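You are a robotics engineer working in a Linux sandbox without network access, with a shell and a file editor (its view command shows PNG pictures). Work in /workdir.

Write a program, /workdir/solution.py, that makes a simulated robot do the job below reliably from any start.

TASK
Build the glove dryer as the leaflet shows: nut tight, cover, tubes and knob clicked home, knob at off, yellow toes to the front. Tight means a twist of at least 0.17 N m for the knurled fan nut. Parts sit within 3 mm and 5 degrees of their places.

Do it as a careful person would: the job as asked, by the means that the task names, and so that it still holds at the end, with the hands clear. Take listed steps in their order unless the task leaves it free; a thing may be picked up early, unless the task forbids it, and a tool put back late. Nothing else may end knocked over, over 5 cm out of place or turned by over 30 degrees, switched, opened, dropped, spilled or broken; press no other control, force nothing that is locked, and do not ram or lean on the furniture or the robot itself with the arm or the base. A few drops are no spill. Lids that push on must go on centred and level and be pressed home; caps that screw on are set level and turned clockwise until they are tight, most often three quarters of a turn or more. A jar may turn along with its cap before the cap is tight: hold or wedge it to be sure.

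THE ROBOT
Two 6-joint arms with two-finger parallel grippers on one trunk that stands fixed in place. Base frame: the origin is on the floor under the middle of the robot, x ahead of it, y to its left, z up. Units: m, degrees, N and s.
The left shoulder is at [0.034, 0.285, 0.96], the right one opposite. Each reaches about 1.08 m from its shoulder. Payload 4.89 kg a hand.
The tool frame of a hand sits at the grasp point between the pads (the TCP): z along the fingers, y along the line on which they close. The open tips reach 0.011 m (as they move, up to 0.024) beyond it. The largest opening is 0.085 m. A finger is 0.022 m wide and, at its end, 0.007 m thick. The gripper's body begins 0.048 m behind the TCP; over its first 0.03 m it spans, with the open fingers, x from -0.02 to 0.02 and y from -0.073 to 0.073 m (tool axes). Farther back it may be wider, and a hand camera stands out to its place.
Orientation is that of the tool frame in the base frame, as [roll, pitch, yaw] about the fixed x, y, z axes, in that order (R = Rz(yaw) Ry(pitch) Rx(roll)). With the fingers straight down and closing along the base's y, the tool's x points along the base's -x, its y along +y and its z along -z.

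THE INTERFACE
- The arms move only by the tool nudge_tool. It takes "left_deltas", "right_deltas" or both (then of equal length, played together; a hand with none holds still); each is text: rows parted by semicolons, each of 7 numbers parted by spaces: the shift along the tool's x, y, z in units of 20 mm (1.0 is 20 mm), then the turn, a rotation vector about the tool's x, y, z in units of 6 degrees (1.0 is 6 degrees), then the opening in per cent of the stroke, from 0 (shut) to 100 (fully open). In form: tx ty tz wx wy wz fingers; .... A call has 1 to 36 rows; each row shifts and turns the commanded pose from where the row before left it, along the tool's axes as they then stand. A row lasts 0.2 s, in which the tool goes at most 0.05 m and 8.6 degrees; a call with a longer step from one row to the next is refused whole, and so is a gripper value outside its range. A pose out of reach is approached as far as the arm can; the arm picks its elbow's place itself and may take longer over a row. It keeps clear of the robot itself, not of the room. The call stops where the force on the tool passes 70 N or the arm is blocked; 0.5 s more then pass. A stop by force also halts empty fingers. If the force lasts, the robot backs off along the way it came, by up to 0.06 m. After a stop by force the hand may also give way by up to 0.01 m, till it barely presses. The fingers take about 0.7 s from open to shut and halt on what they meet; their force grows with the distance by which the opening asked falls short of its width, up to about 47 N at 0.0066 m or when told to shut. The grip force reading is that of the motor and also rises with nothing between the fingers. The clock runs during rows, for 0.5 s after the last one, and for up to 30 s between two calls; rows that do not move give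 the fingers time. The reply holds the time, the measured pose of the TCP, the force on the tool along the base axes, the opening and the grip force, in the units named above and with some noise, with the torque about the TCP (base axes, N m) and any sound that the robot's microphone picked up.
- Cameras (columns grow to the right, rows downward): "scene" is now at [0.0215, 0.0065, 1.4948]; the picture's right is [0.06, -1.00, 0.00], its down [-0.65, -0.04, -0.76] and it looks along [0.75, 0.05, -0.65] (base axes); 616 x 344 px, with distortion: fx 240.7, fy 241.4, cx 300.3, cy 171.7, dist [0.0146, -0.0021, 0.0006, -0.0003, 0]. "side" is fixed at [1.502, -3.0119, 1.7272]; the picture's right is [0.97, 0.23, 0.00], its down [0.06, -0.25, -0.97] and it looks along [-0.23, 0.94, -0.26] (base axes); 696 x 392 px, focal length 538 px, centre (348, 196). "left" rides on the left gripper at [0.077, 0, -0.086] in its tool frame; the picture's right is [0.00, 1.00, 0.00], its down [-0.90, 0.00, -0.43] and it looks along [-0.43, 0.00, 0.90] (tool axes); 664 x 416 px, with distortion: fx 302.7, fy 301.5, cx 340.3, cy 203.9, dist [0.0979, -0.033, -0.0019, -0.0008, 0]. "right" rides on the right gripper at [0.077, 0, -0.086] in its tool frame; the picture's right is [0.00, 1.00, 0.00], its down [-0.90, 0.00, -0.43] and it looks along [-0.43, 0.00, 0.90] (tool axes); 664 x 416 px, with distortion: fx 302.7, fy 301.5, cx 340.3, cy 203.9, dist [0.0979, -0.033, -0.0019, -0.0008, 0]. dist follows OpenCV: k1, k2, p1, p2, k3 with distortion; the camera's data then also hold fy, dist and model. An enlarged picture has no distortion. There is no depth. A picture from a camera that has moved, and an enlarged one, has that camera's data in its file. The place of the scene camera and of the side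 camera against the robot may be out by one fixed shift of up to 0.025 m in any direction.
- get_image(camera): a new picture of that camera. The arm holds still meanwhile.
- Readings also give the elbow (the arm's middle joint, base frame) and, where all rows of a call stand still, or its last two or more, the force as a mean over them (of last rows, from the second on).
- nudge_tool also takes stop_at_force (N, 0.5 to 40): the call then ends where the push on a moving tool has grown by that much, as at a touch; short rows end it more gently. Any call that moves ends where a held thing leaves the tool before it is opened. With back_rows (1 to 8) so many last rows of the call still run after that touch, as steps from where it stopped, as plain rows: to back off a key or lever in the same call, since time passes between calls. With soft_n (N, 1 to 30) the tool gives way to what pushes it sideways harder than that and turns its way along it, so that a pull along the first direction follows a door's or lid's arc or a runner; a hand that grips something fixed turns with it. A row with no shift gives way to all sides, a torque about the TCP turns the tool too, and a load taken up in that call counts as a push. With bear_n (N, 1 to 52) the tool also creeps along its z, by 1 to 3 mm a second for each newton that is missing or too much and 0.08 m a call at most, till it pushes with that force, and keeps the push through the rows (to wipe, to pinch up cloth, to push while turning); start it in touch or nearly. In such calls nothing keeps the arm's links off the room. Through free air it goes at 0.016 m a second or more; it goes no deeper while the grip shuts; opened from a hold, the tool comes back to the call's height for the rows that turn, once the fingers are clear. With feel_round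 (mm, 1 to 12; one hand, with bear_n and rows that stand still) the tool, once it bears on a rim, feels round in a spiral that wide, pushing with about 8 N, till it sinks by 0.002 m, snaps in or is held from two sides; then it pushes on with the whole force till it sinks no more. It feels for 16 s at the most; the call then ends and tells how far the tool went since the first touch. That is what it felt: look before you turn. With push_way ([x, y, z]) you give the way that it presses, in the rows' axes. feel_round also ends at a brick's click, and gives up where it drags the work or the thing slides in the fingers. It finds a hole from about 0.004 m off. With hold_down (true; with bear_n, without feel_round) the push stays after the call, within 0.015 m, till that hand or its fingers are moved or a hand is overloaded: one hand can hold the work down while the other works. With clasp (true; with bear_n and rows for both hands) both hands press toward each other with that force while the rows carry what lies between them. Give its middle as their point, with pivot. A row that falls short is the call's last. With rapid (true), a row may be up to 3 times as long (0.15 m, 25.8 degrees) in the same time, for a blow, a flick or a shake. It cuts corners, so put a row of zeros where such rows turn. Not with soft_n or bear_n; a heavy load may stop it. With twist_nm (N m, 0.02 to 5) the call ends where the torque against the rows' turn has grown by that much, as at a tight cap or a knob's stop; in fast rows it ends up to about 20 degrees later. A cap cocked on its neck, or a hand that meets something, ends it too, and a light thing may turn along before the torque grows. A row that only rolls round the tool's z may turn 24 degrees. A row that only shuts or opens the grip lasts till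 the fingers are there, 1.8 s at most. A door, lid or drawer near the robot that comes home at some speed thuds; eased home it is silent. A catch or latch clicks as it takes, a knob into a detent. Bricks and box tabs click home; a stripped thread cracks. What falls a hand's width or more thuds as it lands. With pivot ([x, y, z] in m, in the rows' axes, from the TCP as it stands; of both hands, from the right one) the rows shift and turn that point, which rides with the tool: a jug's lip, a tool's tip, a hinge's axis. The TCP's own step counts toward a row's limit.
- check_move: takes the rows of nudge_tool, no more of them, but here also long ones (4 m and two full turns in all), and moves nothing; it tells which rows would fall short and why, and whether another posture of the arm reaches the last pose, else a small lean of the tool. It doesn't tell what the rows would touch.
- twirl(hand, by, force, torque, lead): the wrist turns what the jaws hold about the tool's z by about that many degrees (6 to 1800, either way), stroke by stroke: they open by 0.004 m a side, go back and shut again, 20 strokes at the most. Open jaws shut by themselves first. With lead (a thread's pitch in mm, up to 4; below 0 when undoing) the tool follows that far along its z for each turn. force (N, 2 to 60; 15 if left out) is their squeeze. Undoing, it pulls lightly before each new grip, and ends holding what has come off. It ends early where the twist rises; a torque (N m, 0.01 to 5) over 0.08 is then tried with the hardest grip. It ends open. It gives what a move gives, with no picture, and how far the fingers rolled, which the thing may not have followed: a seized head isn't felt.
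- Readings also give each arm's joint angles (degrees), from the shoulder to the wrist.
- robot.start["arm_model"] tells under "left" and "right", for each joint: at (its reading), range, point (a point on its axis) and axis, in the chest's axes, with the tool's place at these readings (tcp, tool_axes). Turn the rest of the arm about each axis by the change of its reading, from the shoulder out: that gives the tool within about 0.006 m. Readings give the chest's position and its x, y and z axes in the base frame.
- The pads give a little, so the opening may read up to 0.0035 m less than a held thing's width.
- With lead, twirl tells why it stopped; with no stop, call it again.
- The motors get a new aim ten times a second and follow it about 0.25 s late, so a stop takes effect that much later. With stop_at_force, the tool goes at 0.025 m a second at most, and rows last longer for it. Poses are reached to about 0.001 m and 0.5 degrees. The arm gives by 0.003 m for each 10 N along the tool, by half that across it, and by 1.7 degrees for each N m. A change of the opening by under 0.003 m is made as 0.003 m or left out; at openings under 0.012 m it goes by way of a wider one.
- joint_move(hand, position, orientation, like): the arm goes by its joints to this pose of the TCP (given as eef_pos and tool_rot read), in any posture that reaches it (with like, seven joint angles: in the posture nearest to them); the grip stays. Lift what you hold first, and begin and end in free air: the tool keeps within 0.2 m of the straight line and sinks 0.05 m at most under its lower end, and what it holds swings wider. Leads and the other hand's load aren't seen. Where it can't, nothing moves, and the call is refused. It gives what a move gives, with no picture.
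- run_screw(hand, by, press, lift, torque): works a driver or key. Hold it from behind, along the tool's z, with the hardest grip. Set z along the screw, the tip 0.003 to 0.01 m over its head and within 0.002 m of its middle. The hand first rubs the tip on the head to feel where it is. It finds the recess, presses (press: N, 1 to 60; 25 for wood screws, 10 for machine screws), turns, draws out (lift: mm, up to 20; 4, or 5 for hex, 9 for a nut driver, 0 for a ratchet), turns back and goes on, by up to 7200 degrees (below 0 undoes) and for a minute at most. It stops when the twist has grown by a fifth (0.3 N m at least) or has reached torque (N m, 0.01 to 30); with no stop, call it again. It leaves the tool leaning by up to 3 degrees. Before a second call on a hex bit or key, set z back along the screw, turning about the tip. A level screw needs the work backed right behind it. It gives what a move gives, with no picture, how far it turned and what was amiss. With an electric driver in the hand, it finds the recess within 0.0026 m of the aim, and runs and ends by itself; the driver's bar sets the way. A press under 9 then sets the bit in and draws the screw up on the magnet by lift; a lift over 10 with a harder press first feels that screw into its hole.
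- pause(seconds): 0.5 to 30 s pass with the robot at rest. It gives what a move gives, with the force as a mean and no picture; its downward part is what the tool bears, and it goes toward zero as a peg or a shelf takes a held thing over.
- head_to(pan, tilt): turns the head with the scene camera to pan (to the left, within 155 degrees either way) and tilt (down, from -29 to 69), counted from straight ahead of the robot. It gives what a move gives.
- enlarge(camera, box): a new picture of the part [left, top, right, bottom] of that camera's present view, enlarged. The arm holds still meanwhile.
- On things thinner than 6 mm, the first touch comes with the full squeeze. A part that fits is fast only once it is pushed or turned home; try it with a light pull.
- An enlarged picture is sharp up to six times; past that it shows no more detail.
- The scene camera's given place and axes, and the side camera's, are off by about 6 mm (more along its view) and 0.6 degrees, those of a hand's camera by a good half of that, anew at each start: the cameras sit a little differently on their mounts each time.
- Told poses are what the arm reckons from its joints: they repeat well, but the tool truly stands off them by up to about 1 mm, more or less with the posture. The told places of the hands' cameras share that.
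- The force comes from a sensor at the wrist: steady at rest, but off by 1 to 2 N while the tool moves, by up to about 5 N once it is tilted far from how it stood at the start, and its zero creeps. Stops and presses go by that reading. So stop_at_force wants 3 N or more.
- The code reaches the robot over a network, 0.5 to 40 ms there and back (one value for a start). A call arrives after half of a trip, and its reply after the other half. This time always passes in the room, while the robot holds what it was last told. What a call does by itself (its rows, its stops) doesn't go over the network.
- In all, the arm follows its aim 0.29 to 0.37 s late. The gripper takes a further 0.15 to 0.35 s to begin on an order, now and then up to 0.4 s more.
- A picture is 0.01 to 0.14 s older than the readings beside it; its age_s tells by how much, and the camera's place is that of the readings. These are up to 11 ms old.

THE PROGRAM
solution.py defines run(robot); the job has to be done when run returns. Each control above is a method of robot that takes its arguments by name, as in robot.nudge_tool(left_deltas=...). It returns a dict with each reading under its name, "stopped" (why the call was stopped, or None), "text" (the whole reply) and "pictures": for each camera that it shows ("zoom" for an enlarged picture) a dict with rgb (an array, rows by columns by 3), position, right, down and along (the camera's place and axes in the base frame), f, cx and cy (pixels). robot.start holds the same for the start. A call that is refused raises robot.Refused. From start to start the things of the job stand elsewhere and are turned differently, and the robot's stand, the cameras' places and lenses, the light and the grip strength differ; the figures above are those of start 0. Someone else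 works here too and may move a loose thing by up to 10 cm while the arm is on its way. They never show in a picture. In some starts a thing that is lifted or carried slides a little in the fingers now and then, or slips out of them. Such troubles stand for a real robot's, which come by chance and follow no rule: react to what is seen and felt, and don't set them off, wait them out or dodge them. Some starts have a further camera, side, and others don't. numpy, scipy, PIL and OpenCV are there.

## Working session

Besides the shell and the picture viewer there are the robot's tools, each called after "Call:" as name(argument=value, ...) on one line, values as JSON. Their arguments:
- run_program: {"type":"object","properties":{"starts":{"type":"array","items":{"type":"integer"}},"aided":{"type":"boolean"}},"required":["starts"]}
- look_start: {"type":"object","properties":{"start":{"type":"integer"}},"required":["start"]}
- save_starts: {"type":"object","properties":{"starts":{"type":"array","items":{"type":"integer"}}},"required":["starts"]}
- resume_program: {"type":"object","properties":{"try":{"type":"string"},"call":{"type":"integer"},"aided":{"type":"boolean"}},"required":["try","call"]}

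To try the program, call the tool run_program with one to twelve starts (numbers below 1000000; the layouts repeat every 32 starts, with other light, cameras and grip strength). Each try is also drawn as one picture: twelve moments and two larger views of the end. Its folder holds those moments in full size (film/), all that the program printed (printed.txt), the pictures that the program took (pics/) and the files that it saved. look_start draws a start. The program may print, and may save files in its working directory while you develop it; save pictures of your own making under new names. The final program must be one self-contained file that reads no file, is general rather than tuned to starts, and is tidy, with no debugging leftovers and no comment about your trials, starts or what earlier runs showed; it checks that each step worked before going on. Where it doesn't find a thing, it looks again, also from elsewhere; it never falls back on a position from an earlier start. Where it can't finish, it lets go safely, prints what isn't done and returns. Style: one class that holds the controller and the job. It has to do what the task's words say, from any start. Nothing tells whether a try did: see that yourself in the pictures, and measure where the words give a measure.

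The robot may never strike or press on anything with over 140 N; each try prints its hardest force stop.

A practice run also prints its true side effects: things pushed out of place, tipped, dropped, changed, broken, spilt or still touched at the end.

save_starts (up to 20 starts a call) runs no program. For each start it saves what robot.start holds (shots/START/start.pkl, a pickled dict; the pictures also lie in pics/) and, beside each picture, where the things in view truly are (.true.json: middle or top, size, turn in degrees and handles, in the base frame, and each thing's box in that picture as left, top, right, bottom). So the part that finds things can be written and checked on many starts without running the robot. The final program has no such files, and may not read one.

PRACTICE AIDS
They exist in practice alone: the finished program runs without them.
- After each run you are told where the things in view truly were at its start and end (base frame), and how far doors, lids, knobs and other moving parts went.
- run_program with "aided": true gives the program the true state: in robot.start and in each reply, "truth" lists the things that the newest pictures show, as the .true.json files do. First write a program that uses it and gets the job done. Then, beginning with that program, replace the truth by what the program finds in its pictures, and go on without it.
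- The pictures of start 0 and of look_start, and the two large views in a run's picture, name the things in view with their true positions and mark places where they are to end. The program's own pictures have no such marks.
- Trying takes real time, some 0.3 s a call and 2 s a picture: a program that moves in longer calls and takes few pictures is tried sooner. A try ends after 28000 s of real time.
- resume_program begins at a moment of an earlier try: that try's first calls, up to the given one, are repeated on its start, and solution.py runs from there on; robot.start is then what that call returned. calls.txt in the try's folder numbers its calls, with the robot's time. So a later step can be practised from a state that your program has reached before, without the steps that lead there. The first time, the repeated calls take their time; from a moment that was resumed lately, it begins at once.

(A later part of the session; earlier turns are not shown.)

```bash
cd /workdir && cat src/f_job.py
```

```text
# --------------------------------------------------------------------------------------
# The controller and the job
# --------------------------------------------------------------------------------------

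# Stations of the left hand (x, y, yaw, tilt) for looking over the table; the right one mirrors them.
SURVEY = [(0.50, 0.14, -15, 0), (0.66, 0.14, 20, 0), (0.78, 0.14, -20, 5), (0.83, 0.16, 0, 22),
          (0.83, 0.38, -20, 18), (0.74, 0.40, 20, 0), (0.62, 0.40, -25, 0), (0.48, 0.38, 15, 0)]
SURVEY_HEIGHT = 1.12
PARKED = shift(0.42, -0.45, SURVEY_HEIGHT) @ hand_down()
THREAD_LENGTH, NUT_TORQUE = 5.4 * MM, 0.26
SIDEWAYS_GIVE = 0.25 * MM
PACE, CARRYING_PACE = 0.045, 0.025


class Setback(Exception):
    """Something went wrong that another try may put right."""


class Lost(Setback):
    """A thing is not where it was believed to be."""


class Stuck(Exception):
    """The job cannot be finished."""


class GloveDryer:
    """Builds the glove dryer with two arms and their hand cameras."""

    def __init__(self, robot):
        self.robot = robot
        self.readings = robot.start
        self.aim = {hand: self.tool(hand) for hand in HANDS}
        self.opening = {hand: STROKE for hand in HANDS}
        self.steps = leaflet_steps()
        self.places = [place for step in self.steps for place in step]
        self.mounts = self.base = self.table = self.load = self.worked_on = None
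        self.built = BASE.mesh
        self.parts, self.doubted = [], []
        self.sweeps, self.up_to_date = 0, False
        self.cover = next(place for place in self.places if place.kind is COVER)
        self.slides = [np.zeros(3)]

    # ----- What stands where -----------------------------------------------------------

    def open_places(self):
        return [place for place in self.places if not place.filled]

    def dryer(self, filled=(), empty=None):
        """The base with what is built onto it; its lumps take further places as filled, or one as empty."""
        lumps = lumps_at(self.base, BASE.lumps)
        for place in [place for place in self.places if place.filled and place is not empty] + list(filled):
            lumps += lumps_at(self.base @ place.pose, place.kind.lumps)
        return Record(pose=self.base, mesh=self.built, lumps=lumps)

    def scene(self, *without, **places):
        """What stands on the table, leaving out some loose parts."""
        lumps = self.dryer(**places).lumps
        for part in self.parts:
            if not any(part is other for other in without):
                lumps += lumps_at(part.pose, part.kind.lumps)
        return Record(table=self.table, lumps=lumps)

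    def forget(self, part):
        self.parts = [other for other in self.parts if other is not part]

    def doubt(self, part):
        self.forget(part)
        self.doubted.append(part)

    def set_filled(self, place, filled):
        place.filled = filled
        skins = [moved(other.pose, other.kind.mesh.skin) for other in self.places if other.filled]
        self.built = solid(BASE.mesh.skin, *skins)

    # ----- The arms --------------------------------------------------------------------

    def call(self, control, **arguments):
        try:
            reply = getattr(self.robot, control)(**arguments)
        except self.robot.Refused as refusal:
            raise Setback(f"the robot refuses: {refusal}") from None
        if "left_eef_pos" in reply:
            self.readings = reply
        if self.worked_on and any(line.startswith("heard") and "snap" in line for line in reply["text"].splitlines()):
            self.worked_on.fast = True
        return reply

    def tool(self, hand):
        pose = shift(*self.readings[hand + "_eef_pos"])
        pose[:3, :3] = Rotation.from_euler("xyz", self.readings[hand + "_tool_rot"], degrees=True).as_matrix()
        return pose

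    def width(self, hand):
        return self.readings[hand + "_grip_width"]

    def force(self, hand):
        return np.array(self.readings[hand + "_contact_force"])

    def nudge(self, rows, **options):
        """Play rows of shifts (m) and turns (degrees) for one hand or both; tells why they were stopped."""
        for hand, steps in rows.items():
            fingers = np.full(len(steps), 100 * self.opening[hand] / STROKE)
            table = np.c_[np.array(steps) / ([0.02] * 3 + [6] * 3), fingers]
            options[hand + "_deltas"] = ";".join(" ".join(f"{value:.5f}" for value in row) for row in table)
        return self.call("nudge_tool", **options)["stopped"] or ""

    def rows_to(self, goals, pace):
        """For each hand equally many rows that lead to its goal, none of them too long."""
        count = max(1, int(max(norm((goal - self.aim[hand])[:3, 3]) for hand, goal in goals.items()) / pace))
        while True:
            rows = {}
            for hand, goal in goals.items():
                path = blend(hand, self.aim[hand], goal, np.linspace(0, 1, count + 1))
                rows[hand] = np.array([untwist(step) for step in inverse(path[:-1]) @ path[1:]])
            steps = np.concatenate(list(rows.values()))
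            excess = max(norm(steps[:, :3]).max() / pace, norm(steps[:, 3:]).max() / 8.2)
            if excess <= 1:
                return rows
            count = max(count + 1, int(count * excess))

    def move(self, goals, pace=PACE, guard=None):
        """Move straight to the goals, by pace metres a row. With a guard (N), tells whether a touch ended it."""
        for _ in range(4):
            rows, stop = self.rows_to(goals, pace), ""
            for first in range(0, len(next(iter(rows.values()))), 36):
                stop = stop or self.nudge({hand: steps[first:first + 36] for hand, steps in rows.items()},
                                          **({"stop_at_force": guard} if guard else {}))
            misses = {hand: untwist(inverse(goal) @ self.tool(hand)) for hand, goal in goals.items()}
            astray = any(norm(miss[:3]) > 2 * MM or norm(miss[3:]) > 1.5 for miss in misses.values())
            for hand, goal in goals.items():
                self.aim[hand] = self.tool(hand) if stop or astray else goal @ twist(0.3 * misses[hand])
            self.mind_load()
            if "left the tool" in stop:
                continue
            if stop and not guard:
                raise Lost("the arm met something")
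            if stop or not astray or (guard and abs(self.force(hand)[2]) > guard / 2):
                return bool(stop) or astray
        if any(norm(miss[:3]) > 6 * MM for miss in misses.values()):
            raise Setback("the arm does not get to where it is sent")
        return False

    def mind_load(self):
        """Notice a load that has left the fingers. A soft one may hardly be felt, so the camera has the last word."""
        load = self.load
        if not load or (self.width(load.hand) > 4 * MM and self.readings[load.hand + "_grasp_force"] > 0.6):
            return
        if self.width(load.hand) > 4 * MM:
            view = self.look(load.hand)
            result = find_in_hand(load.kind, view.tool @ load.pose, view)
            if result.match > 0.4 or result.score > 0.25:
                return
        self.load = None
        raise Lost(f"the {load.kind.name} slipped out of the fingers")

    def set_fingers(self, hand, opening):
        self.opening[hand] = opening
        for _ in range(3):
            if not self.nudge({hand: np.zeros((3, 6))}):
                return
            self.aim[hand] = self.tool(hand)

    def bear(self, hand, force, aside=(0, 0), rows=5, **options):
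        """Press straight down with this force, wherever the tool points, shifting so far to the side."""
        to_tool, steps = self.tool(hand)[:3, :3].T, np.zeros((rows, 6))
        steps[0, :3] = to_tool @ [*aside, 0]
        stop = self.nudge({hand: steps}, bear_n=force, push_way=(to_tool @ -UP).tolist(), **options)
        self.aim[hand] = self.tool(hand)
        if "on something outside" in stop:
            raise Setback("the arm met something")

    def press(self, hand, most, at_rest):
        """Press harder and harder, up to that force or a click, giving way to the side; then ease off."""
        for force in np.linspace(most, 0, 1 + int(np.ceil(most / 8)))[-2::-1]:
            if not self.worked_on.fast:
                self.bear(hand, float(force), np.clip(self.force(hand) - at_rest, -6, 6)[:2] * SIDEWAYS_GIVE)
        if most > 8:
            self.bear(hand, 3, rows=6)

    def pull_to(self, hand, goal):
        """Move gently to a pose; tells whether the hand and its load came free."""
        for _ in range(3):
            if not self.move({hand: goal}, 3.5 * MM, guard=8):
                return True
            if self.force(hand)[2] < -7:
                break
        return False

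    def travel(self, hand, goal, guard=None):
        """Go to a pose by a route that keeps the arm and its load clear of everything known."""
        cargo, pace = (outer_points(self.load.kind, self.load.pose), CARRYING_PACE) if self.load else ([], PACE)
        route = plan_route(self.scene(), hand, self.aim[hand], goal, self.opening[hand], cargo)
        if route.room < -2 * MM:
            raise Setback("there is no free way for the arm")
        for pose in route.vias:
            if not np.allclose(pose, self.aim[hand], atol=4 * MM) and not np.allclose(pose, goal):
                self.move({hand: pose}, pace)
        return self.move({hand: goal}, pace, guard)

    def park(self, hand):
        parked = as_right_arm(hand, PARKED)
        if norm((self.aim[hand] - parked)[:3, 3]) > 0.1:
            self.travel(hand, parked)

    def make_way_for(self, hand):
        self.park(HANDS[1 - HANDS.index(hand)])

    # ----- Looking ---------------------------------------------------------------------

    def look(self, hand, box=(0, 0, 1, 1)):
        """A view through a hand's camera, free of distortion; box is in shares of the whole picture."""
        size = self.robot.start["pictures"][hand]["rgb"].shape[1::-1]
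        reply = self.call("enlarge", camera=hand, box=np.rint(np.tile(size, 2) * box).astype(int).tolist())
        view = make_view(reply["pictures"]["zoom"], hand, self.tool(hand), self.width(hand))
        if self.mounts:
            view.pose = view.told @ self.mounts[hand]
        return view

    def look_at_mark(self, view, pose):
        """A much enlarged view of the mark on the knob, which this view shows at that pose."""
        middle = np.clip(project(view, apply(inverse(view.pose) @ pose, [KNOB_MARK.centre]))[0] / view.size, 0.1, 0.9)
        return self.look(view.hand, np.r_[middle - 0.1, middle + 0.1])

    def look_at_place(self, hand, place):
        place.views = [self.look(hand)]
        place.close_up = self.look_at_mark(place.views[0], self.base @ place.pose) if place.kind is KNOB else None

    def sweep(self):
        """Views of the whole table. Each sweep takes them from somewhat other places than the last."""
        if self.table:
            for hand in HANDS:
                self.park(hand)
        aside, swing = [(0, 0), (0.04, 14), (-0.03, -14)][self.sweeps % 3]
        self.sweeps += 1
        self.opening, views = {hand: STROKE for hand in HANDS}, []
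        for x, y, yaw, tilt in SURVEY:
            station = raised("left", shift(x, y + aside, SURVEY_HEIGHT) @ hand_down(yaw + swing, tilt), 0)
            self.move({"left": station, "right": as_right_arm("left", station)})
            views += [self.look(hand, box) for hand in HANDS for box in ((0, 0, 0.6, 0.6), (0.4, 0, 1, 0.6))]
        return views

    def survey(self):
        """Find the base, every part that is not yet built in, and the free room on the table."""
        for _ in range(3):
            if self.take_stock(self.sweep()):
                break
        if not self.mounts:
            raise Stuck("the dryer's base is nowhere to be seen")
        self.up_to_date = True

    def take_stock(self, views):
        """Tells whether these views show everything that is needed."""
        if not self.refit_base(views):
            base = find_base(views, self.built)
            if not base:
                return False
            self.base = base.pose
        if not self.mounts:
            self.table = map_table(views, self.base[2, 3], self.dryer().lumps, None)
            base_views, pad_views = (left + right for left, right in zip(*map(self.view_base, HANDS)))
            base_views += best_views(views, BASE.mesh, self.base, 8)
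            self.base, self.mounts = calibrate(base_views, pad_views, self.base)
            for view in views:
                view.pose = view.told @ self.mounts[view.hand]
        self.parts = find_parts(views, self.open_places(), self.dryer(), self.parts, self.doubted, self.sweeps > 1)
        self.table = map_table(views, self.base[2, 3], self.scene().lumps, self.table)
        for place in self.places:
            if place.filled and not place.checked:
                place.views, place.close_up = best_views(views, place.kind.mesh, self.base @ place.pose, 6), None
        return len(self.parts) == len(self.open_places())

    def view_base(self, hand):
        """Views of the base from well above the parts, with the camera turned several ways, and views of the pads."""
        self.make_way_for(hand)
        middle = self.base[:3, 3] + [0, 0, 0.07]
        ahead = heading(middle - shoulder_of(hand))
        views, pad_views = [], []
        for swing, steepest, roll in ((0, 10, -60), (-30, 30, 0), (25, 48, 20), (0, 10, 70)):
            for tilt in range(steepest, 70, 5):
                camera = shift(*middle) @ hand_down(ahead + swing, tilt) @ turn("z", 90 + roll) @ shift(0, 0, -0.33)
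                pose = camera @ turn("x", -14) @ inverse(CAMERA_MOUNT)
                if (pose[2, 3] > self.base[2, 3] + 0.21 and solve_arm(hand, pose)[1]
                        and not plan_route(self.scene(), hand, self.aim[hand], pose, STROKE, []).vias):
                    self.move({hand: pose})
                    views.append(self.look(hand, (0.22, 0.02, 0.81, 0.61)))
                    if len(pad_views) < 2:
                        pad_views.append(self.look(hand, (0.21, 0.4, 0.81, 1)))
                    break
        return views, pad_views or [self.look(hand, (0.21, 0.4, 0.81, 1))]

    def refit_base(self, views, hiding=()):
        """Correct the base's pose; tells whether that agrees with the views. A single one need not show the base."""
        if self.base is None:
            return False
        views = best_views(views, BASE.mesh, self.base, 8) if len(views) > 1 else views
        for spread, steps in (([2, 2, 0, 0, 0, 0.5, 0], (2, 1, 1)), ([15, 15, 0, 0, 0, 4, 0], (8, 8, 4, 4, 2, 1))):
            result = locate(self.built, self.base, views, spread, steps, hiding, count=500)
            if result.seen <= 30:
                return len(views) == 1
            if result.support > 0.33:
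                self.base = result.pose
                return True
< truncated lines 306-458 >
...nd)[2, 3] - goal[2, 3] < in_by

        place.felt_home = False
        if self.travel(hand, shift(0, 0, place.travel + 0.004) @ goal, guard=6):
            return False
        at_rest = self.force(hand)
        self.move({hand: shift(0, 0, rests_at - 2 * MM) @ goal}, 1.6 * MM, guard=4)
        for _ in range(2):
            if not is_in():
                self.bear(hand, 10, rows=3, feel_round=4)
        if not is_in():
            return False
        self.press(hand, part_kind.push, at_rest)
        place.felt_home = part_kind.push <= 10 and self.tool(hand)[2, 3] - goal[2, 3] < 2.5 * MM
        if part_kind is not NUT:
            return True
        # The nut looks much the same either way up, but upside down it slides past the thread.
        if self.tool(hand)[2, 3] - goal[2, 3] < THREAD_LENGTH / 2:
            load, over = self.load, flip(NUT_HEIGHT)
            load.pose, load.origin = load.pose @ over, load.origin @ over
            load.grip = flipped([load.grip], NUT_HEIGHT)[0]
            raise Setback("the fan nut is upside down")
        place.fast = self.tighten(hand)
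        return place.fast

    def tighten(self, hand):
        """Run the nut down its thread until it resists with more than the twist asked for; else undo it."""
        top, stop = self.tool(hand)[2, 3], ""
        for _ in range(4):
            stop = stop or self.call("twirl", hand=hand, by=900, force=20, torque=NUT_TORQUE, lead=1.0)["stopped"] or ""
            self.aim[hand], self.opening[hand] = self.tool(hand), self.width(hand)
        if "rose to the torque" in stop and top - self.tool(hand)[2, 3] > 2 * MM:
            return True
        self.mind_load()
        for _ in range(2):
            stop = self.call("twirl", hand=hand, by=-1500, force=30, lead=-1.0)["stopped"]
            self.aim[hand] = self.tool(hand)
            if stop:
                break
        self.set_fingers(hand, 0)
        return False

    # ----- Making sure that a part is home -------------------------------------------------

    def secure(self, place):
        """Judge a part at its place by its newest views; if it is not home, push it, turn it or take it as loose."""
        part_kind, views, place.views = place.kind, place.views, []
        if not views:
            raise Lost(f"the {part_kind.name} has to be looked at again")
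        self.worked_on = place
        self.set_filled(place, False)
        self.refit_base(views, [(part_kind.mesh, self.base @ place.pose)])
        found = find_at_place(place, self.dryer(), views, place.close_up)
        if found.score < 0.25 and (part_kind is KNOB or not place.fast):
            self.set_filled(place, place.fast)
            raise Lost(f"the {part_kind.name} is not seen at its place")
        if not place.fast and (found.beside > 3.5 * MM or found.leans > 6 or place.mends > 2 or part_kind is NUT):
            self.parts.append(loose(part_kind, found.pose, 2, place.travel + 0.012))
            raise Setback(f"the {part_kind.name} does not sit right")
        self.set_filled(place, True)
        # One view tells less about a part's height than the hand has felt, and little about a glove nozzle's heading.
        if len(views) == 1:
            may_turn, may_rise = 6 if part_kind is GLOVE else 2.2, 12 if place.felt_home else 3
        else:
            may_turn, may_rise = 4.2 if part_kind is KNOB else 3.3, 3.5
        leeway = min(place.mends, 2)
        if part_kind.presses and not place.fast:
            self.press_home(place, found.above)
        elif abs(found.turned) > may_turn + leeway or (not place.fast and found.above > (may_rise + leeway / 2) * MM):
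            self.adjust(place, found)
        else:
            place.checked = True

    def press_home(self, place, above):
        """Press on a part's top with the finger tips until it clicks."""
        place.mends += 1
        hold = best_hold(self.scene(empty=place), place.kind, place.kind.presses, [self.base @ place.pose], 0.02)
        if not hold:
            raise Lost(f"the {place.kind.name} cannot be pressed home")
        hand, grip, pose = hold
        goal = pose @ grip.pose
        self.make_way_for(hand)
        self.set_fingers(hand, grip.width)
        self.travel(hand, raised(hand, goal, goal[2, 3] + max(above, 0) + 0.014))
        at_rest = self.force(hand)
        self.move({hand: shift(0, 0, -4 * MM) @ goal}, 2 * MM, guard=4)
        self.press(hand, 51, at_rest)
        self.move({hand: shift(0, 0, 0.01) @ self.aim[hand]}, 4 * MM)
        self.opening[hand] = 0.05
        self.move({hand: raised(hand, self.aim[hand] @ shift(0, 0, -0.04), 0)}, 0.012)
        self.look_at_place(hand, place)

    def adjust(self, place, found):
        """Take hold of a part where it sits, turn it toward its proper heading and push it down."""
        place.mends += 1
        part_kind, axis = place.kind, self.base @ place.pose
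        pose, by = axis @ shift(0, 0, max(found.above, 0)) @ turn("z", found.turned), -np.clip(found.turned, -40, 40)
        hold = best_hold(self.scene(empty=place), part_kind, part_kind.grips, [pose, pose @ turn("z", by)], 0)
        if not hold:
            raise Lost(f"the {part_kind.name} cannot be put right")
        hand, grip, pose = hold
        self.stand_off(hand, grip, pose)
        self.close_on(hand, grip, part_kind, pose)
        self.load.origin = None
        at_rest = self.force(hand)
        self.move({hand: axis @ turn("z", by) @ inverse(axis) @ self.aim[hand]}, 1 * MM, guard=10)
        if not place.fast:
            self.press(hand, min(37, 2 * part_kind.push), at_rest)
        self.let_go()
        self.look_at_place(hand, place)

    # ----- The job -----------------------------------------------------------------------

    def most_hemmed_in(self, places):
        """Of the open places, the one that would be hardest to get at once the others are filled."""
        def loss(place):
            now, later = (site_options(self.scene(filled=filled), place, self.base).costs.min()
                          for filled in ([], [other for other in places if other is not place]))
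            return min(later, 50) - 0.9 * min(now, 50)

        return max(places, key=loss) if len(places) > 1 else places[0]

    def move_aside(self, part):
        """The best move that brings a part to a handier spot of the table."""
        place = next(place for place in self.open_places() if place.kind is part.kind)
        move = plan_move(self.scene(part), part, place, self.base, by_way_of_table=True)
        return move if move.effort < 6 else min(move, plan_fetch(self.scene(part), part), key=lambda move: move.cost)

    def clearing_move(self, part, place=None):
        """The best move that takes away another part which keeps the hands from this one or from its place."""
        holds = {hand: pinches(part, hand) for hand in HANDS}

        def barred(*without):
            scene = self.scene(part, *without)
            efforts = [pinch_costs(scene, part, hand, holds[hand]).min(initial=np.inf) for hand in HANDS]
            return np.isinf(min(pick_cost(scene, part.kind, part.pose), *efforts)
                            + (site_options(scene, place, self.base).costs.min() if place else 0))

        in_the_way = [] if barred(*self.parts) else self.parts
        for other in in_the_way:
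            fewer = [third for third in in_the_way if third is not other]
            in_the_way = in_the_way if barred(*fewer) else fewer
        return min(map(self.move_aside, in_the_way), key=lambda move: move.cost, default=Record(cost=np.inf))

    def rescue_move(self, parts):
        """A move that helps to fetch a part which would be hard to get at once the dryer has grown, or None."""
        for part in parts:
            last = max(k for k, place in enumerate(self.places) if place.kind is part.kind)
            grown = Record(table=self.table, lumps=self.dryer(self.places[:last]).lumps)
            later = pick_cost(grown, part.kind, part.pose)
            if later > 4.5 and later >= pick_cost(self.scene(part), part.kind, part.pose) + 2.5:
                move = self.move_aside(part)
                if np.isfinite(move.cost) and move.effort + pick_cost(grown, part.kind, move.end) < later - 2:
                    return move
                move = self.clearing_move(part) if np.isinf(later) else Record(cost=np.inf)
                if np.isfinite(move.cost):
                    return move
        return None

    def next_move(self, step):
        """The move that best serves to fill one more place of this step."""
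        place = self.most_hemmed_in([place for place in step if not place.filled])
        parts = [part for part in self.parts if part.kind is place.kind]
        if not parts:
            raise Lost(f"no {place.kind.name} is in sight")
        best = min((plan_move(self.scene(part), part, place, self.base) for part in parts), key=lambda move: move.cost)
        if np.isfinite(best.cost):
            return best.place and self.rescue_move(part for part in self.parts if part is not best.part) or best
        for part in parts:
            move = self.clearing_move(part, place)
            if np.isinf(move.cost) and np.isinf(pick_cost(self.scene(part), part.kind, part.pose)):
                move = self.move_aside(part)
            if np.isfinite(move.cost):
                return move
        for part in parts:
            self.forget(part)
        raise Lost(f"no {place.kind.name} can be brought to its place")

    def needed_slide(self, step):
        """Shifts of the dryer that bring a part within reach which it screens; in the last check, the one back."""
        if step is self.places:
            return [-sum(self.slides)] if norm(sum(self.slides)) > 0.02 else []
        alone = self.scene(*self.parts)
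        for part in self.parts if self.cover.fast and len(self.slides) < 6 else ():
            if np.isinf(pick_cost(alone, part.kind, part.pose)) and np.isinf(plan_fetch(alone, part).cost):
                legs = plan_slide(self.table, self.dryer(), self.parts, part)
                if legs:
                    return legs
        return []

    def slide_dryer(self, legs):
        """Take the dryer by its cover and slide it over the table."""
        hold = best_hold(self.scene(empty=self.cover), COVER, COVER.grips, [self.base @ self.cover.pose], 0)
        if not hold:
            raise Lost("the dryer cannot be taken hold of")
        hand, grip, pose = hold
        self.stand_off(hand, grip, pose)
        if not self.refit_base([self.look(hand)]):
            raise Lost("the base is not where it was")
        pose[:3, 3] = (self.base @ self.cover.pose)[:3, 3]
        self.close_on(hand, grip, COVER, pose)
        self.load.origin, self.up_to_date = None, False
        for leg in legs:
            start = self.tool(hand)
            blocked = self.move({hand: shift(*leg) @ self.aim[hand]}, 4 * MM, guard=35)
            self.slides.append((self.tool(hand) - start)[:3, 3] * [1, 1, 0])
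            self.base = shift(*self.slides[-1]) @ self.base
            if blocked:
                raise Lost("the dryer does not slide")
        self.let_go()

    def carry_out(self, move):
        """Make a move; a grip with which it fails is less favoured from then on."""
        try:
            self.pick(move)
            if move.place:
                self.install(move.place, move.end)
            else:
                self.set_down(move.end)
        except Setback:
            move.grip.penalty += 0.7
            raise

    def free_hands(self):
        """After a setback: draw the hands away from what they are near, and put the load on the table."""
        if self.load:
            load, hand, origin = self.load, self.load.hand, self.load.origin
            above = raised(hand, self.aim[hand], min(self.aim[hand][2, 3] + 0.03, SURVEY_HEIGHT))
            if origin is not None and self.pull_to(hand, above):
                elsewhere = resting_places(self.scene(), load.kind, rest_like(load.kind, origin), 5)
                ends = np.concatenate([[origin], elsewhere])
                costs = tool_costs(self.scene(), hand, ends @ load.grip.pose, [load.grip] * len(ends), 0.008)
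                self.set_down(ends[np.argmin(costs + 5 * (np.arange(len(ends)) == 0))])
            else:
                self.let_go()
            return
        for hand in HANDS:
            if self.aim[hand][2, 3] < SURVEY_HEIGHT - 0.06:
                self.move({hand: raised(hand, self.aim[hand] @ shift(0, 0, -0.05), 0)}, 0.012, guard=15)

    def do_step(self, step):
        """Fill and check the places of one step, getting over setbacks on the way."""
        setbacks, tidy = 0, True
        for _ in range(20 + 10 * len(step)):
            if all(place.checked for place in step):
                return
            try:
                if not tidy:
                    self.free_hands()
                    tidy = True
                if not self.up_to_date:
                    self.survey()
                unchecked = [place for place in self.places if place.filled and not place.checked]
                legs = self.needed_slide(step) if step is self.places or not unchecked else []
                if legs:
                    self.slide_dryer(legs)
                elif unchecked:
                    self.secure(unchecked[0])
                else:
                    self.carry_out(self.next_move(step))
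            except Setback as trouble:
                print("trying again, as", trouble)
                setbacks, tidy = setbacks + 1, False
                self.up_to_date &= not isinstance(trouble, Lost)
                if setbacks > 6 + len(step):
                    break
        raise Stuck("too many tries have failed")

    def withdraw(self):
        """Leave the hands empty and clear of the work."""
        for _ in range(3):
            try:
                if self.load:
                    self.free_hands()
                for hand in HANDS if self.table else ():
                    self.park(hand)
                return
            except Setback as trouble:
                print("withdrawing:", trouble)

    def build(self):
        """Do the leaflet's steps in their order, check the whole, and leave the hands clear."""
        try:
            for step in self.steps:
                self.do_step(step)
            # What a later step may have brushed against is checked once more.
            for place in self.places:
                place.checked, place.mends = place.kind not in (KNOB, CARTRIDGE, GLOVE, BOOT), 0
            self.up_to_date = False
            self.do_step(self.places)
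            print("the glove dryer is built")
        except Stuck as reason:
            not_done = [place.kind.name for place in self.places if not place.checked]
            print(f"stopped, as {reason}; not done:", ", ".join(not_done))
        finally:
            self.withdraw()


def run(robot):
    GloveDryer(robot).build()
```

```bash
cd /workdir && grep -n -i "boot" src/b_*.py src/a_*.py | head -20; ls src; sed -n 300,460p src/f_job.py
```

```text
a_geom.py
b_mesh.py
c_parts.py
d_find.py
e_plan.py
f_job.py
            result = locate(self.built, self.base, views, spread, steps, hiding, count=500)
            if result.seen <= 30:
                return len(views) == 1
            if result.support > 0.33:
                self.base = result.pose
                return True
        return False

    def look_at_part(self, hand, part):
        """Correct a loose part's pose from close by."""
        views = [self.look(hand)]
        pose = turn_to_mark(part.pose, views) if part.kind is KNOB else part.pose
        for starts in ([pose], nearby(pose)):
            result = best_fit(part.kind.mesh, starts, views, doubt_about(part), hiding=[(self.built, self.base)])
            if result.score > 0.42:
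                break
        if result.score < 0.3 and result.support < 0.45:
            self.doubt(part)
            raise Lost(f"the {part.kind.name} is not where it was seen")
        part.pose = result.pose
        if part.kind is KNOB and lean(part.pose) < 10:
            part.pose = trim_to_mark(part.pose, self.look_at_mark(views[0], part.pose), [(self.built, self.base)])

    # ----- Handling one part -------------------------------------------------------------

    def stand_off(self, hand, grip, pose):
        """Bring the open hand to where it views a part, ready for that grip."""
        self.make_way_for(hand)
        self.opening[hand] = grip.opening
        self.travel(hand, raised(hand, pose @ grip.pose @ shift(0, 0, -grip.back), 0))

    def close_on(self, hand, grip, part_kind, pose):
        """Go in from the stand-off and take hold of a part."""
        goal = pose @ grip.pose
        self.move({hand: goal @ shift(0, 0, -grip.clear)})
        if self.move({hand: goal}, 5 * MM, guard=6) and norm((self.tool(hand) - goal)[:3, 3]) > 2.5 * MM:
            raise Lost(f"the fingers met something at the {part_kind.name}")
        for _ in range(3):
            self.set_fingers(hand, grip.squeeze)
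            if grip.width - 6 * MM < self.width(hand) < max(grip.width, grip.opening - PLAY) + 3 * MM:
                break
            self.set_fingers(hand, grip.opening)
        else:
            raise Lost(f"the fingers did not close on the {part_kind.name} as they should")
        miss = (inverse(self.tool(hand)) @ goal)[:3, 3]
        self.load = Record(kind=part_kind, hand=hand, grip=grip, origin=pose,
                           pose=shift(miss[0], 0, miss[2]) @ inverse(grip.pose))

    def pick(self, move):
        """Look at a part from close by, take it and lift it free. One that will not lift off its place is built in."""
        hand, grip, part = move.hand, move.grip, move.part
        part.pose = move.start
        self.stand_off(hand, grip, part.pose)
        self.look_at_part(hand, part)
        goal = part.pose @ grip.pose
        if (norm(untwist(inverse(self.aim[hand]) @ goal)[3:]) > 20
                or np.isinf(tool_costs(self.scene(part), hand, goal[None], [grip], part.lift, 2.5 * MM)[0])):
            raise Setback(f"the {part.kind.name} lies otherwise than it seemed")
        try:
            self.close_on(hand, grip, part.kind, part.pose)
        except Lost:
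            self.doubt(part)
            raise
        self.forget(part)
        if not self.pull_to(hand, shift(0, 0, part.lift) @ goal):
            for place in self.open_places():
                if place.kind is part.kind and norm((self.base @ place.pose - part.pose)[:2, 3]) < 6 * MM:
                    self.set_filled(place, True)
                    place.fast = self.tighten(hand) if part.kind is NUT else bool(part.kind.presses)
            self.let_go()
            raise Lost(f"the {part.kind.name} does not come free")

    def bring_over(self, end, height):
        """Carry the load to that height over the pose end, and see there how it sits in the fingers."""
        load = self.load
        goal = end @ inverse(load.pose)
        self.travel(load.hand, raised(load.hand, goal, goal[2, 3] + height))
        view = self.look(load.hand)
        result = find_in_hand(load.kind, view.tool @ load.pose, view)
        load.seen = result.score > 0.25 or result.match > 0.8
        if result.score > 0.3:
            load.pose = inverse(view.tool) @ result.pose
        return view

    def present_grip(self):
        return fitted(Record(pose=inverse(self.load.pose), opening=self.load.grip.opening), self.load.kind.mesh)

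    def tool_for(self, end, lift):
        """The tool's pose that puts the load, as it now sits in the fingers, at this pose or a like one; or None."""
        load, grip = self.load, self.present_grip()
        for as_it_is in (True, False):
            costs, spins = grip_costs(self.scene(), load.hand, load.kind, [grip], end[None], lift, as_it_is)
            if np.isfinite(costs[0, 0]):
                return end @ load.kind.spins[spins[0, 0]] @ grip.pose
        return None

    def let_go(self):
        """Open the fingers and draw back to the stand-off. Returns the pose at which the load is left."""
        hand, grip, self.load = self.load.hand, self.present_grip(), None
        tool = self.tool(hand)
        self.set_fingers(hand, grip.opening)
        self.aim[hand], stand_off = self.tool(hand), tool @ shift(0, 0, -grip.back)
        if not np.allclose(raised(hand, stand_off, 0), stand_off):
            self.move({hand: tool @ shift(0, 0, -grip.clear)}, 0.012)
        self.move({hand: raised(hand, stand_off, 0)}, 0.012)
        return tool @ inverse(grip.pose)

    def set_down(self, end):
        """Put the load on the table, to take it anew from there."""
        load, hand, part_kind = self.load, self.load.hand, self.load.kind
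        self.bring_over(end, 0.045)
        goal = self.tool_for(end, 0.008)
        if goal is None:
            goal, load.pose, load.seen = end @ load.grip.pose, inverse(load.grip.pose), False
        end = goal @ load.pose
        if not (self.travel(hand, shift(0, 0, 0.008) @ goal, guard=6)
                or self.move({hand: shift(0, 0, -0.004) @ goal}, 1.2 * MM, guard=3.5)
                or self.move({hand: shift(0, 0, -0.018) @ goal}, 1.2 * MM, guard=3)):
            load.seen = False
            raise Setback(f"the {part_kind.name} does not meet the table")
        as_planned = (load.seen and abs((self.tool(hand) - goal)[2, 3]) < 4 * MM
                      and load.grip.opening < load.grip.width + PLAY + 3 * MM)
        end[:2, 3] = self.let_go()[:2, 3]
        self.parts.append(loose(part_kind, end, 0 if part_kind.two_ended or lean(end) < 1 else 6))
        if not as_planned:
            self.up_to_date = False
            self.park(hand)
            self.parts.pop()

    def install(self, place, end):
        """Put the load in its place and seat it."""
        hand, part_kind, on_base = self.load.hand, place.kind, inverse(self.base) @ end
        self.worked_on, place.tried = place, True
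        for _ in range(3):
            view = self.bring_over(self.base @ on_base, place.travel + 0.035)
            if not self.refit_base([view], [(part_kind.mesh, view.tool @ self.load.pose)]):
                raise Lost("the base is not where it was")
            goal = self.tool_for(self.base @ on_base, place.travel + 0.004)
            if goal is None or not self.load.seen:
                raise Setback(f"the {part_kind.name} sits awkwardly in the fingers")
            on_base = inverse(self.base) @ goal @ self.load.pose
            free_at = goal[2, 3] + place.travel + 0.012
            if self.insert(place, goal) or not self.pull_to(hand, raised(hand, self.aim[hand], free_at)):
                break
        else:
            raise Setback(f"the {part_kind.name} does not go in")
        self.set_filled(place, True)
        self.let_go()
        self.look_at_place(hand, place)
        place.mends = 0

    def insert(self, place, goal):
        """Lower the load to the goal, feeling for the way in where it catches; tells whether it went in."""
        hand, part_kind = self.load.hand, place.kind
        rests_at = THREAD_LENGTH if part_kind is NUT else 0
        in_by = place.travel - 3 * MM if part_kind is CARTRIDGE else rests_at + (3.2 if part_kind is NUT else 5) * MM

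        def is_in():
            return place.fast or self.tool(hand)[2, 3] - goal[2, 3] < in_by

        place.felt_home = False
```

```bash
cd /workdir && cat src/b_*.py
```

```text
# --------------------------------------------------------------------------------------
# Shapes: meshes for seeing, lumps for keeping clear. Measures are given in millimetres.
# --------------------------------------------------------------------------------------

def loft(rings, paint, at=(0, 0, 0), sides=40):
    """A skin through level rings, listed up the outside and down the inside.

    A ring is (height, radius) or (height, half width in x, half width in y, shift in y).
    There is one paint for all, or one for each band. With four sides the rings are rectangles.
    """
    angles = (np.arange(sides) + 0.5) * 2 * np.pi / sides
    circle = np.stack([np.cos(angles), np.sin(angles)], -1) * (2 ** 0.5 if sides == 4 else 1)
    corners = []
    for ring in rings:
        height, half_x, half_y, centre_y = ring if len(ring) == 4 else (*ring, ring[1], 0)
        corners.append(np.c_[circle * [half_x, half_y] + [0, centre_y], np.full(sides, height)] + at)
    paints = paint.split()
    triangles, painted = [], []
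    for band, (low, high) in enumerate(zip(corners, corners[1:])):
        low_next, high_next = np.roll(low, -1, 0), np.roll(high, -1, 0)
        triangles += [np.stack([low, low_next, high_next], 1), np.stack([low, high_next, high], 1)]
        painted += [paints[band % len(paints)]] * (2 * sides)
    return np.concatenate(triangles) * MM, np.array(painted)


def block(half_x, half_y, bottom, top, paint, at=(0, 0, 0)):
    rings = [(bottom, 0), (bottom, half_x, half_y, 0), (top, half_x, half_y, 0), (top, 0)]
    return loft(rings, paint, at, 4)


def patch(half_x, half_y, paint, at):
    """A level rectangle of paint."""
    return loft([(0, half_x, half_y, 0), (0, 0)], paint, at, 4)


def moved(pose, skin):
    return apply(pose, skin[0]), skin[1]


def solid(*skins):
    """One mesh of several skins, with the edges that show as lines from any side."""
    triangles = np.concatenate([skin[0] for skin in skins])
    paints = np.concatenate([skin[1] for skin in skins])
    normals = np.cross(triangles[:, 1] - triangles[:, 0], triangles[:, 2] - triangles[:, 0])
    real = norm(normals) > 1e-10
    triangles, paints, normals = triangles[real], paints[real], normals[real]
    areas, normals = norm(normals) / 2, unit(normals)
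    corners, index = np.unique(triangles.reshape(-1, 3).round(7), axis=0, return_inverse=True)
    faces_at = {}
    for face, (a, b, c) in enumerate(index.reshape(-1, 3).tolist()):
        for edge in ((a, b), (b, c), (c, a)):
            faces_at.setdefault(tuple(sorted(edge)), []).append(face)
    first, second = np.array([(faces[0], faces[-1]) for faces in faces_at.values()]).T
    sharp = dot(normals[first], normals[second]) < np.cos(np.radians(40))
    return Record(skin=(triangles, paints), triangles=triangles, paints=paints, normals=normals,
                  areas=areas, corners=corners, centre=(corners.min(0) + corners.max(0)) / 2,
                  edges=corners[np.array(list(faces_at))], first=first, second=second,
                  lines=sharp | (paints[first] != paints[second]) | (first == second))


def surface_points(mesh, faces, count):
    """Points spread evenly over these faces of a mesh, and the normals there."""
    total = np.cumsum(mesh.areas[faces])
    chosen = faces[np.searchsorted(total, total[-1] * (np.arange(count) + 0.5) / count)]
    shares = np.random.default_rng(0).dirichlet([1.5, 1.5, 1.5], count)
    return (mesh.triangles[chosen] * shares[..., None]).sum(1), mesh.normals[chosen]


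def lump(half_x, half_y, bottom, top, rounding=None, at=(0, 0)):
    """A box with rounded upright edges, fully round if no rounding is given: its pose and measures."""
    rounding = min(half_x, half_y) if rounding is None else rounding
    return (shift(at[0] * MM, at[1] * MM, (bottom + top) / 2 * MM),
            np.array([half_x, half_y, (top - bottom) / 2, rounding]) * MM)


def lumps_at(pose, lumps):
    return [(pose @ place, size) for place, size in lumps]


def distance_to(lumps, points):
    """The distance from each point to the nearest lump; below zero inside one."""
    x, y, z = np.ascontiguousarray(np.moveaxis(points, -1, 0), np.float32)
    least = np.full(x.shape, 1.0, np.float32)
    for place, size in lumps:
        *halves, rounding = size.tolist()
        a, b, c = (np.abs(row[0] * x + row[1] * y + row[2] * z + row[3]) - half
                   for row, half in zip(inverse(place).tolist(), halves))
        side = corner_distance(a + rounding, b + rounding) - rounding
        least = np.minimum(least, corner_distance(side, c))
    return least


def corner_distance(first, second):
    """The distance to a right-angled corner from the distances to its two faces."""
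    outside = np.sqrt(np.maximum(first, 0) ** 2 + np.maximum(second, 0) ** 2)
    return outside + np.minimum(np.maximum(first, second), 0)


def facing(mesh, pose):
    """Which faces of a mesh, posed in the camera's frame, look toward the camera."""
    return dot(mesh.normals, inverse(pose)[:3, 3] - mesh.triangles[:, 0]) > 1e-7


def covered(points, triangles):
    """Which points lie behind a triangle, all in the camera's frame."""
    triangles = triangles[np.abs(np.linalg.det(triangles)) > 1e-14]
    if not len(triangles) or not len(points):
        return np.zeros(len(points), bool)
    a, b, c = (points.astype(np.float32) @ part
               for part in np.linalg.inv(triangles).astype(np.float32).transpose(2, 1, 0))
    behind = a + b + c > 1 + 1.2 * MM / norm(points)[:, None]
    return ((a > 0) & (b > 0) & (c > 0) & behind).any(1)


# --------------------------------------------------------------------------------------
# Fitting meshes to the edges in pictures
# --------------------------------------------------------------------------------------

def project(view, points):
    """Pixels of points in the camera's frame."""
    return points[..., :2] / np.maximum(points[..., 2:], 0.01) * view.focal + view.centre


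def in_sight(view, pixels):
    return ((pixels > 3) & (pixels < view.size - 4)).all(-1)


def sample(picture, pixels):
    flat = pixels.reshape(len(pixels), -1, 2).astype(np.float32)
    values = cv2.remap(picture, flat, None, cv2.INTER_LINEAR, borderMode=cv2.BORDER_REPLICATE)
    return values.reshape(pixels.shape[:-1] + picture.shape[2:]).astype(np.float32)


def outline(mesh, pose, view, count, screens):
    """Points on the edges of a mesh that show in a view, with their normals in the picture."""
    front = facing(mesh, pose)
    edges = mesh.edges[(front[mesh.first] != front[mesh.second]) | (mesh.lines & front[mesh.first])]
    ends = project(view, apply(pose, edges))
    lengths = np.minimum(norm(ends[:, 1] - ends[:, 0]), 2000) + 1e-9
    total = np.cumsum(lengths)
    marks = np.arange(1.0, total[-1], max(2.0, total[-1] / (12 * count))) if len(total) else np.zeros(0)
    which = np.searchsorted(total, marks)
    share = ((total[which] - marks) / lengths[which])[:, None]
    points = edges[which, 0] * share + edges[which, 1] * (1 - share)
    keep = np.flatnonzero(in_sight(view, project(view, apply(pose, points))))
    keep = keep[::len(keep) // count + 1]
    walls = np.concatenate([apply(pose, mesh.triangles[front]), screens])
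    keep = keep[~covered(apply(pose, points[keep]), walls)]
    along = unit(ends[which[keep], 1] - ends[which[keep], 0])
    return points[keep], along[:, ::-1] * [1, -1]


def edges_near(view, pixels, normals, step):
    """The four clearest edges within six steps of each pixel: offsets and strengths (0 to 1)."""
    offsets = np.arange(-8, 9) * step
    line = pixels[:, None] + offsets[:, None] * normals[:, None]
    aside = 1.5 * step * (normals[:, ::-1] * [1, -1])[:, None]
    strip = sum(sample(view.pyramid[step], (line + k * aside) / step) for k in (-1, 0, 1)) / 3
    slope = norm(strip[:, 2:] - strip[:, :-2]) / (1 + strip[:, 1:-1].mean(-1) / 150)
    before, here, after = slope[:, :-2], slope[:, 1:-1], slope[:, 2:]
    peaks = np.where((here > before) & (here >= after), here, 0)
    places = offsets[2:-2] + step * 0.5 * (before - after) / np.minimum(before - 2 * here + after, -1e-3)
    best = np.argsort(-peaks, 1)[:, :4]
    peaks = np.take_along_axis(peaks, best, 1)
    return np.where(peaks > 0, np.take_along_axis(places, best, 1), 0), peaks ** 2 / (peaks ** 2 + 14.0 ** 2)


def settle(slopes, offsets, strengths, so_far, step):
    """The change of the values (in spreads) that brings the outline's points onto edges near them."""
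    def votes(changes, width):
        misses = offsets - (changes @ slopes.T)[..., None]
        return strengths * np.exp(-0.5 * (misses / (width * step)) ** 2)

    def merit(changes, width):
        return votes(changes, width).max(-1).sum(-1) - 0.5 * norm(changes + so_far) ** 2

    def descend(change, widths):
        for width in widths:
            weights = votes(change, width)
            weights /= (weights.sum(1, keepdims=True) + 0.25) * (2 * width * step) ** 2
            firmness = (slopes.T * weights.sum(1)) @ slopes + np.eye(len(change))
            change = np.linalg.solve(firmness, slopes.T @ (weights * offsets).sum(1) - so_far)
        return change

    guesses = np.random.default_rng(0).normal(size=(60, len(so_far))) * np.linspace(0, 1.2, 60)[:, None]
    changes = np.stack([descend(0 * so_far, (3.5, 3.0, 2.5, 2.0, 1.6, 1.3, 1.0, 0.8, 0.8)),
                        descend(guesses[np.argmax(merit(guesses, 1.0))], (1.3, 1.0, 1.0, 0.8, 0.8))])
    change = changes[np.argmax(merit(changes, 0.8))]
    return change, votes(change, 1.2).max(-1).mean()


def fit(sightings, spread, steps, count):
    """The values that lay meshes best on the edges in pictures, and how well they then lie.

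    A sighting has a mesh, a view, screens that hide parts of it, and place(values): the mesh's
    pose in the camera's frame. spread tells how far each value is expected to be from zero;
    steps are the pixel scales to go through, coarse to fine.
    """
    spread = np.asarray(spread, float)
    values, support, seen = np.zeros(len(spread)), 0.0, 0
    for step in steps:
        measures = []
        for sighting in sightings:
            view, pose = sighting.view, sighting.place(values)
            points, normals = outline(sighting.mesh, pose, view, count, sighting.screens)
            if len(points) > 3:
                pixels = project(view, apply(pose, points))
                nudged = np.stack([sighting.place(values + nudge) for nudge in np.diag(spread * 1e-3)])
                slopes = dot(project(view, apply(nudged, points)) - pixels, normals).T * 1e3
                measures.append((slopes, *edges_near(view, pixels, normals, step)))
        if not measures:
            return Record(values=values, support=0.0, seen=0)
        slopes, offsets, strengths = map(np.concatenate, zip(*measures))
        change, support = settle(slopes, offsets, strengths, values / spread, step)
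        values, seen = values + change * spread, len(slopes)
    return Record(values=values, support=support, seen=seen)
```

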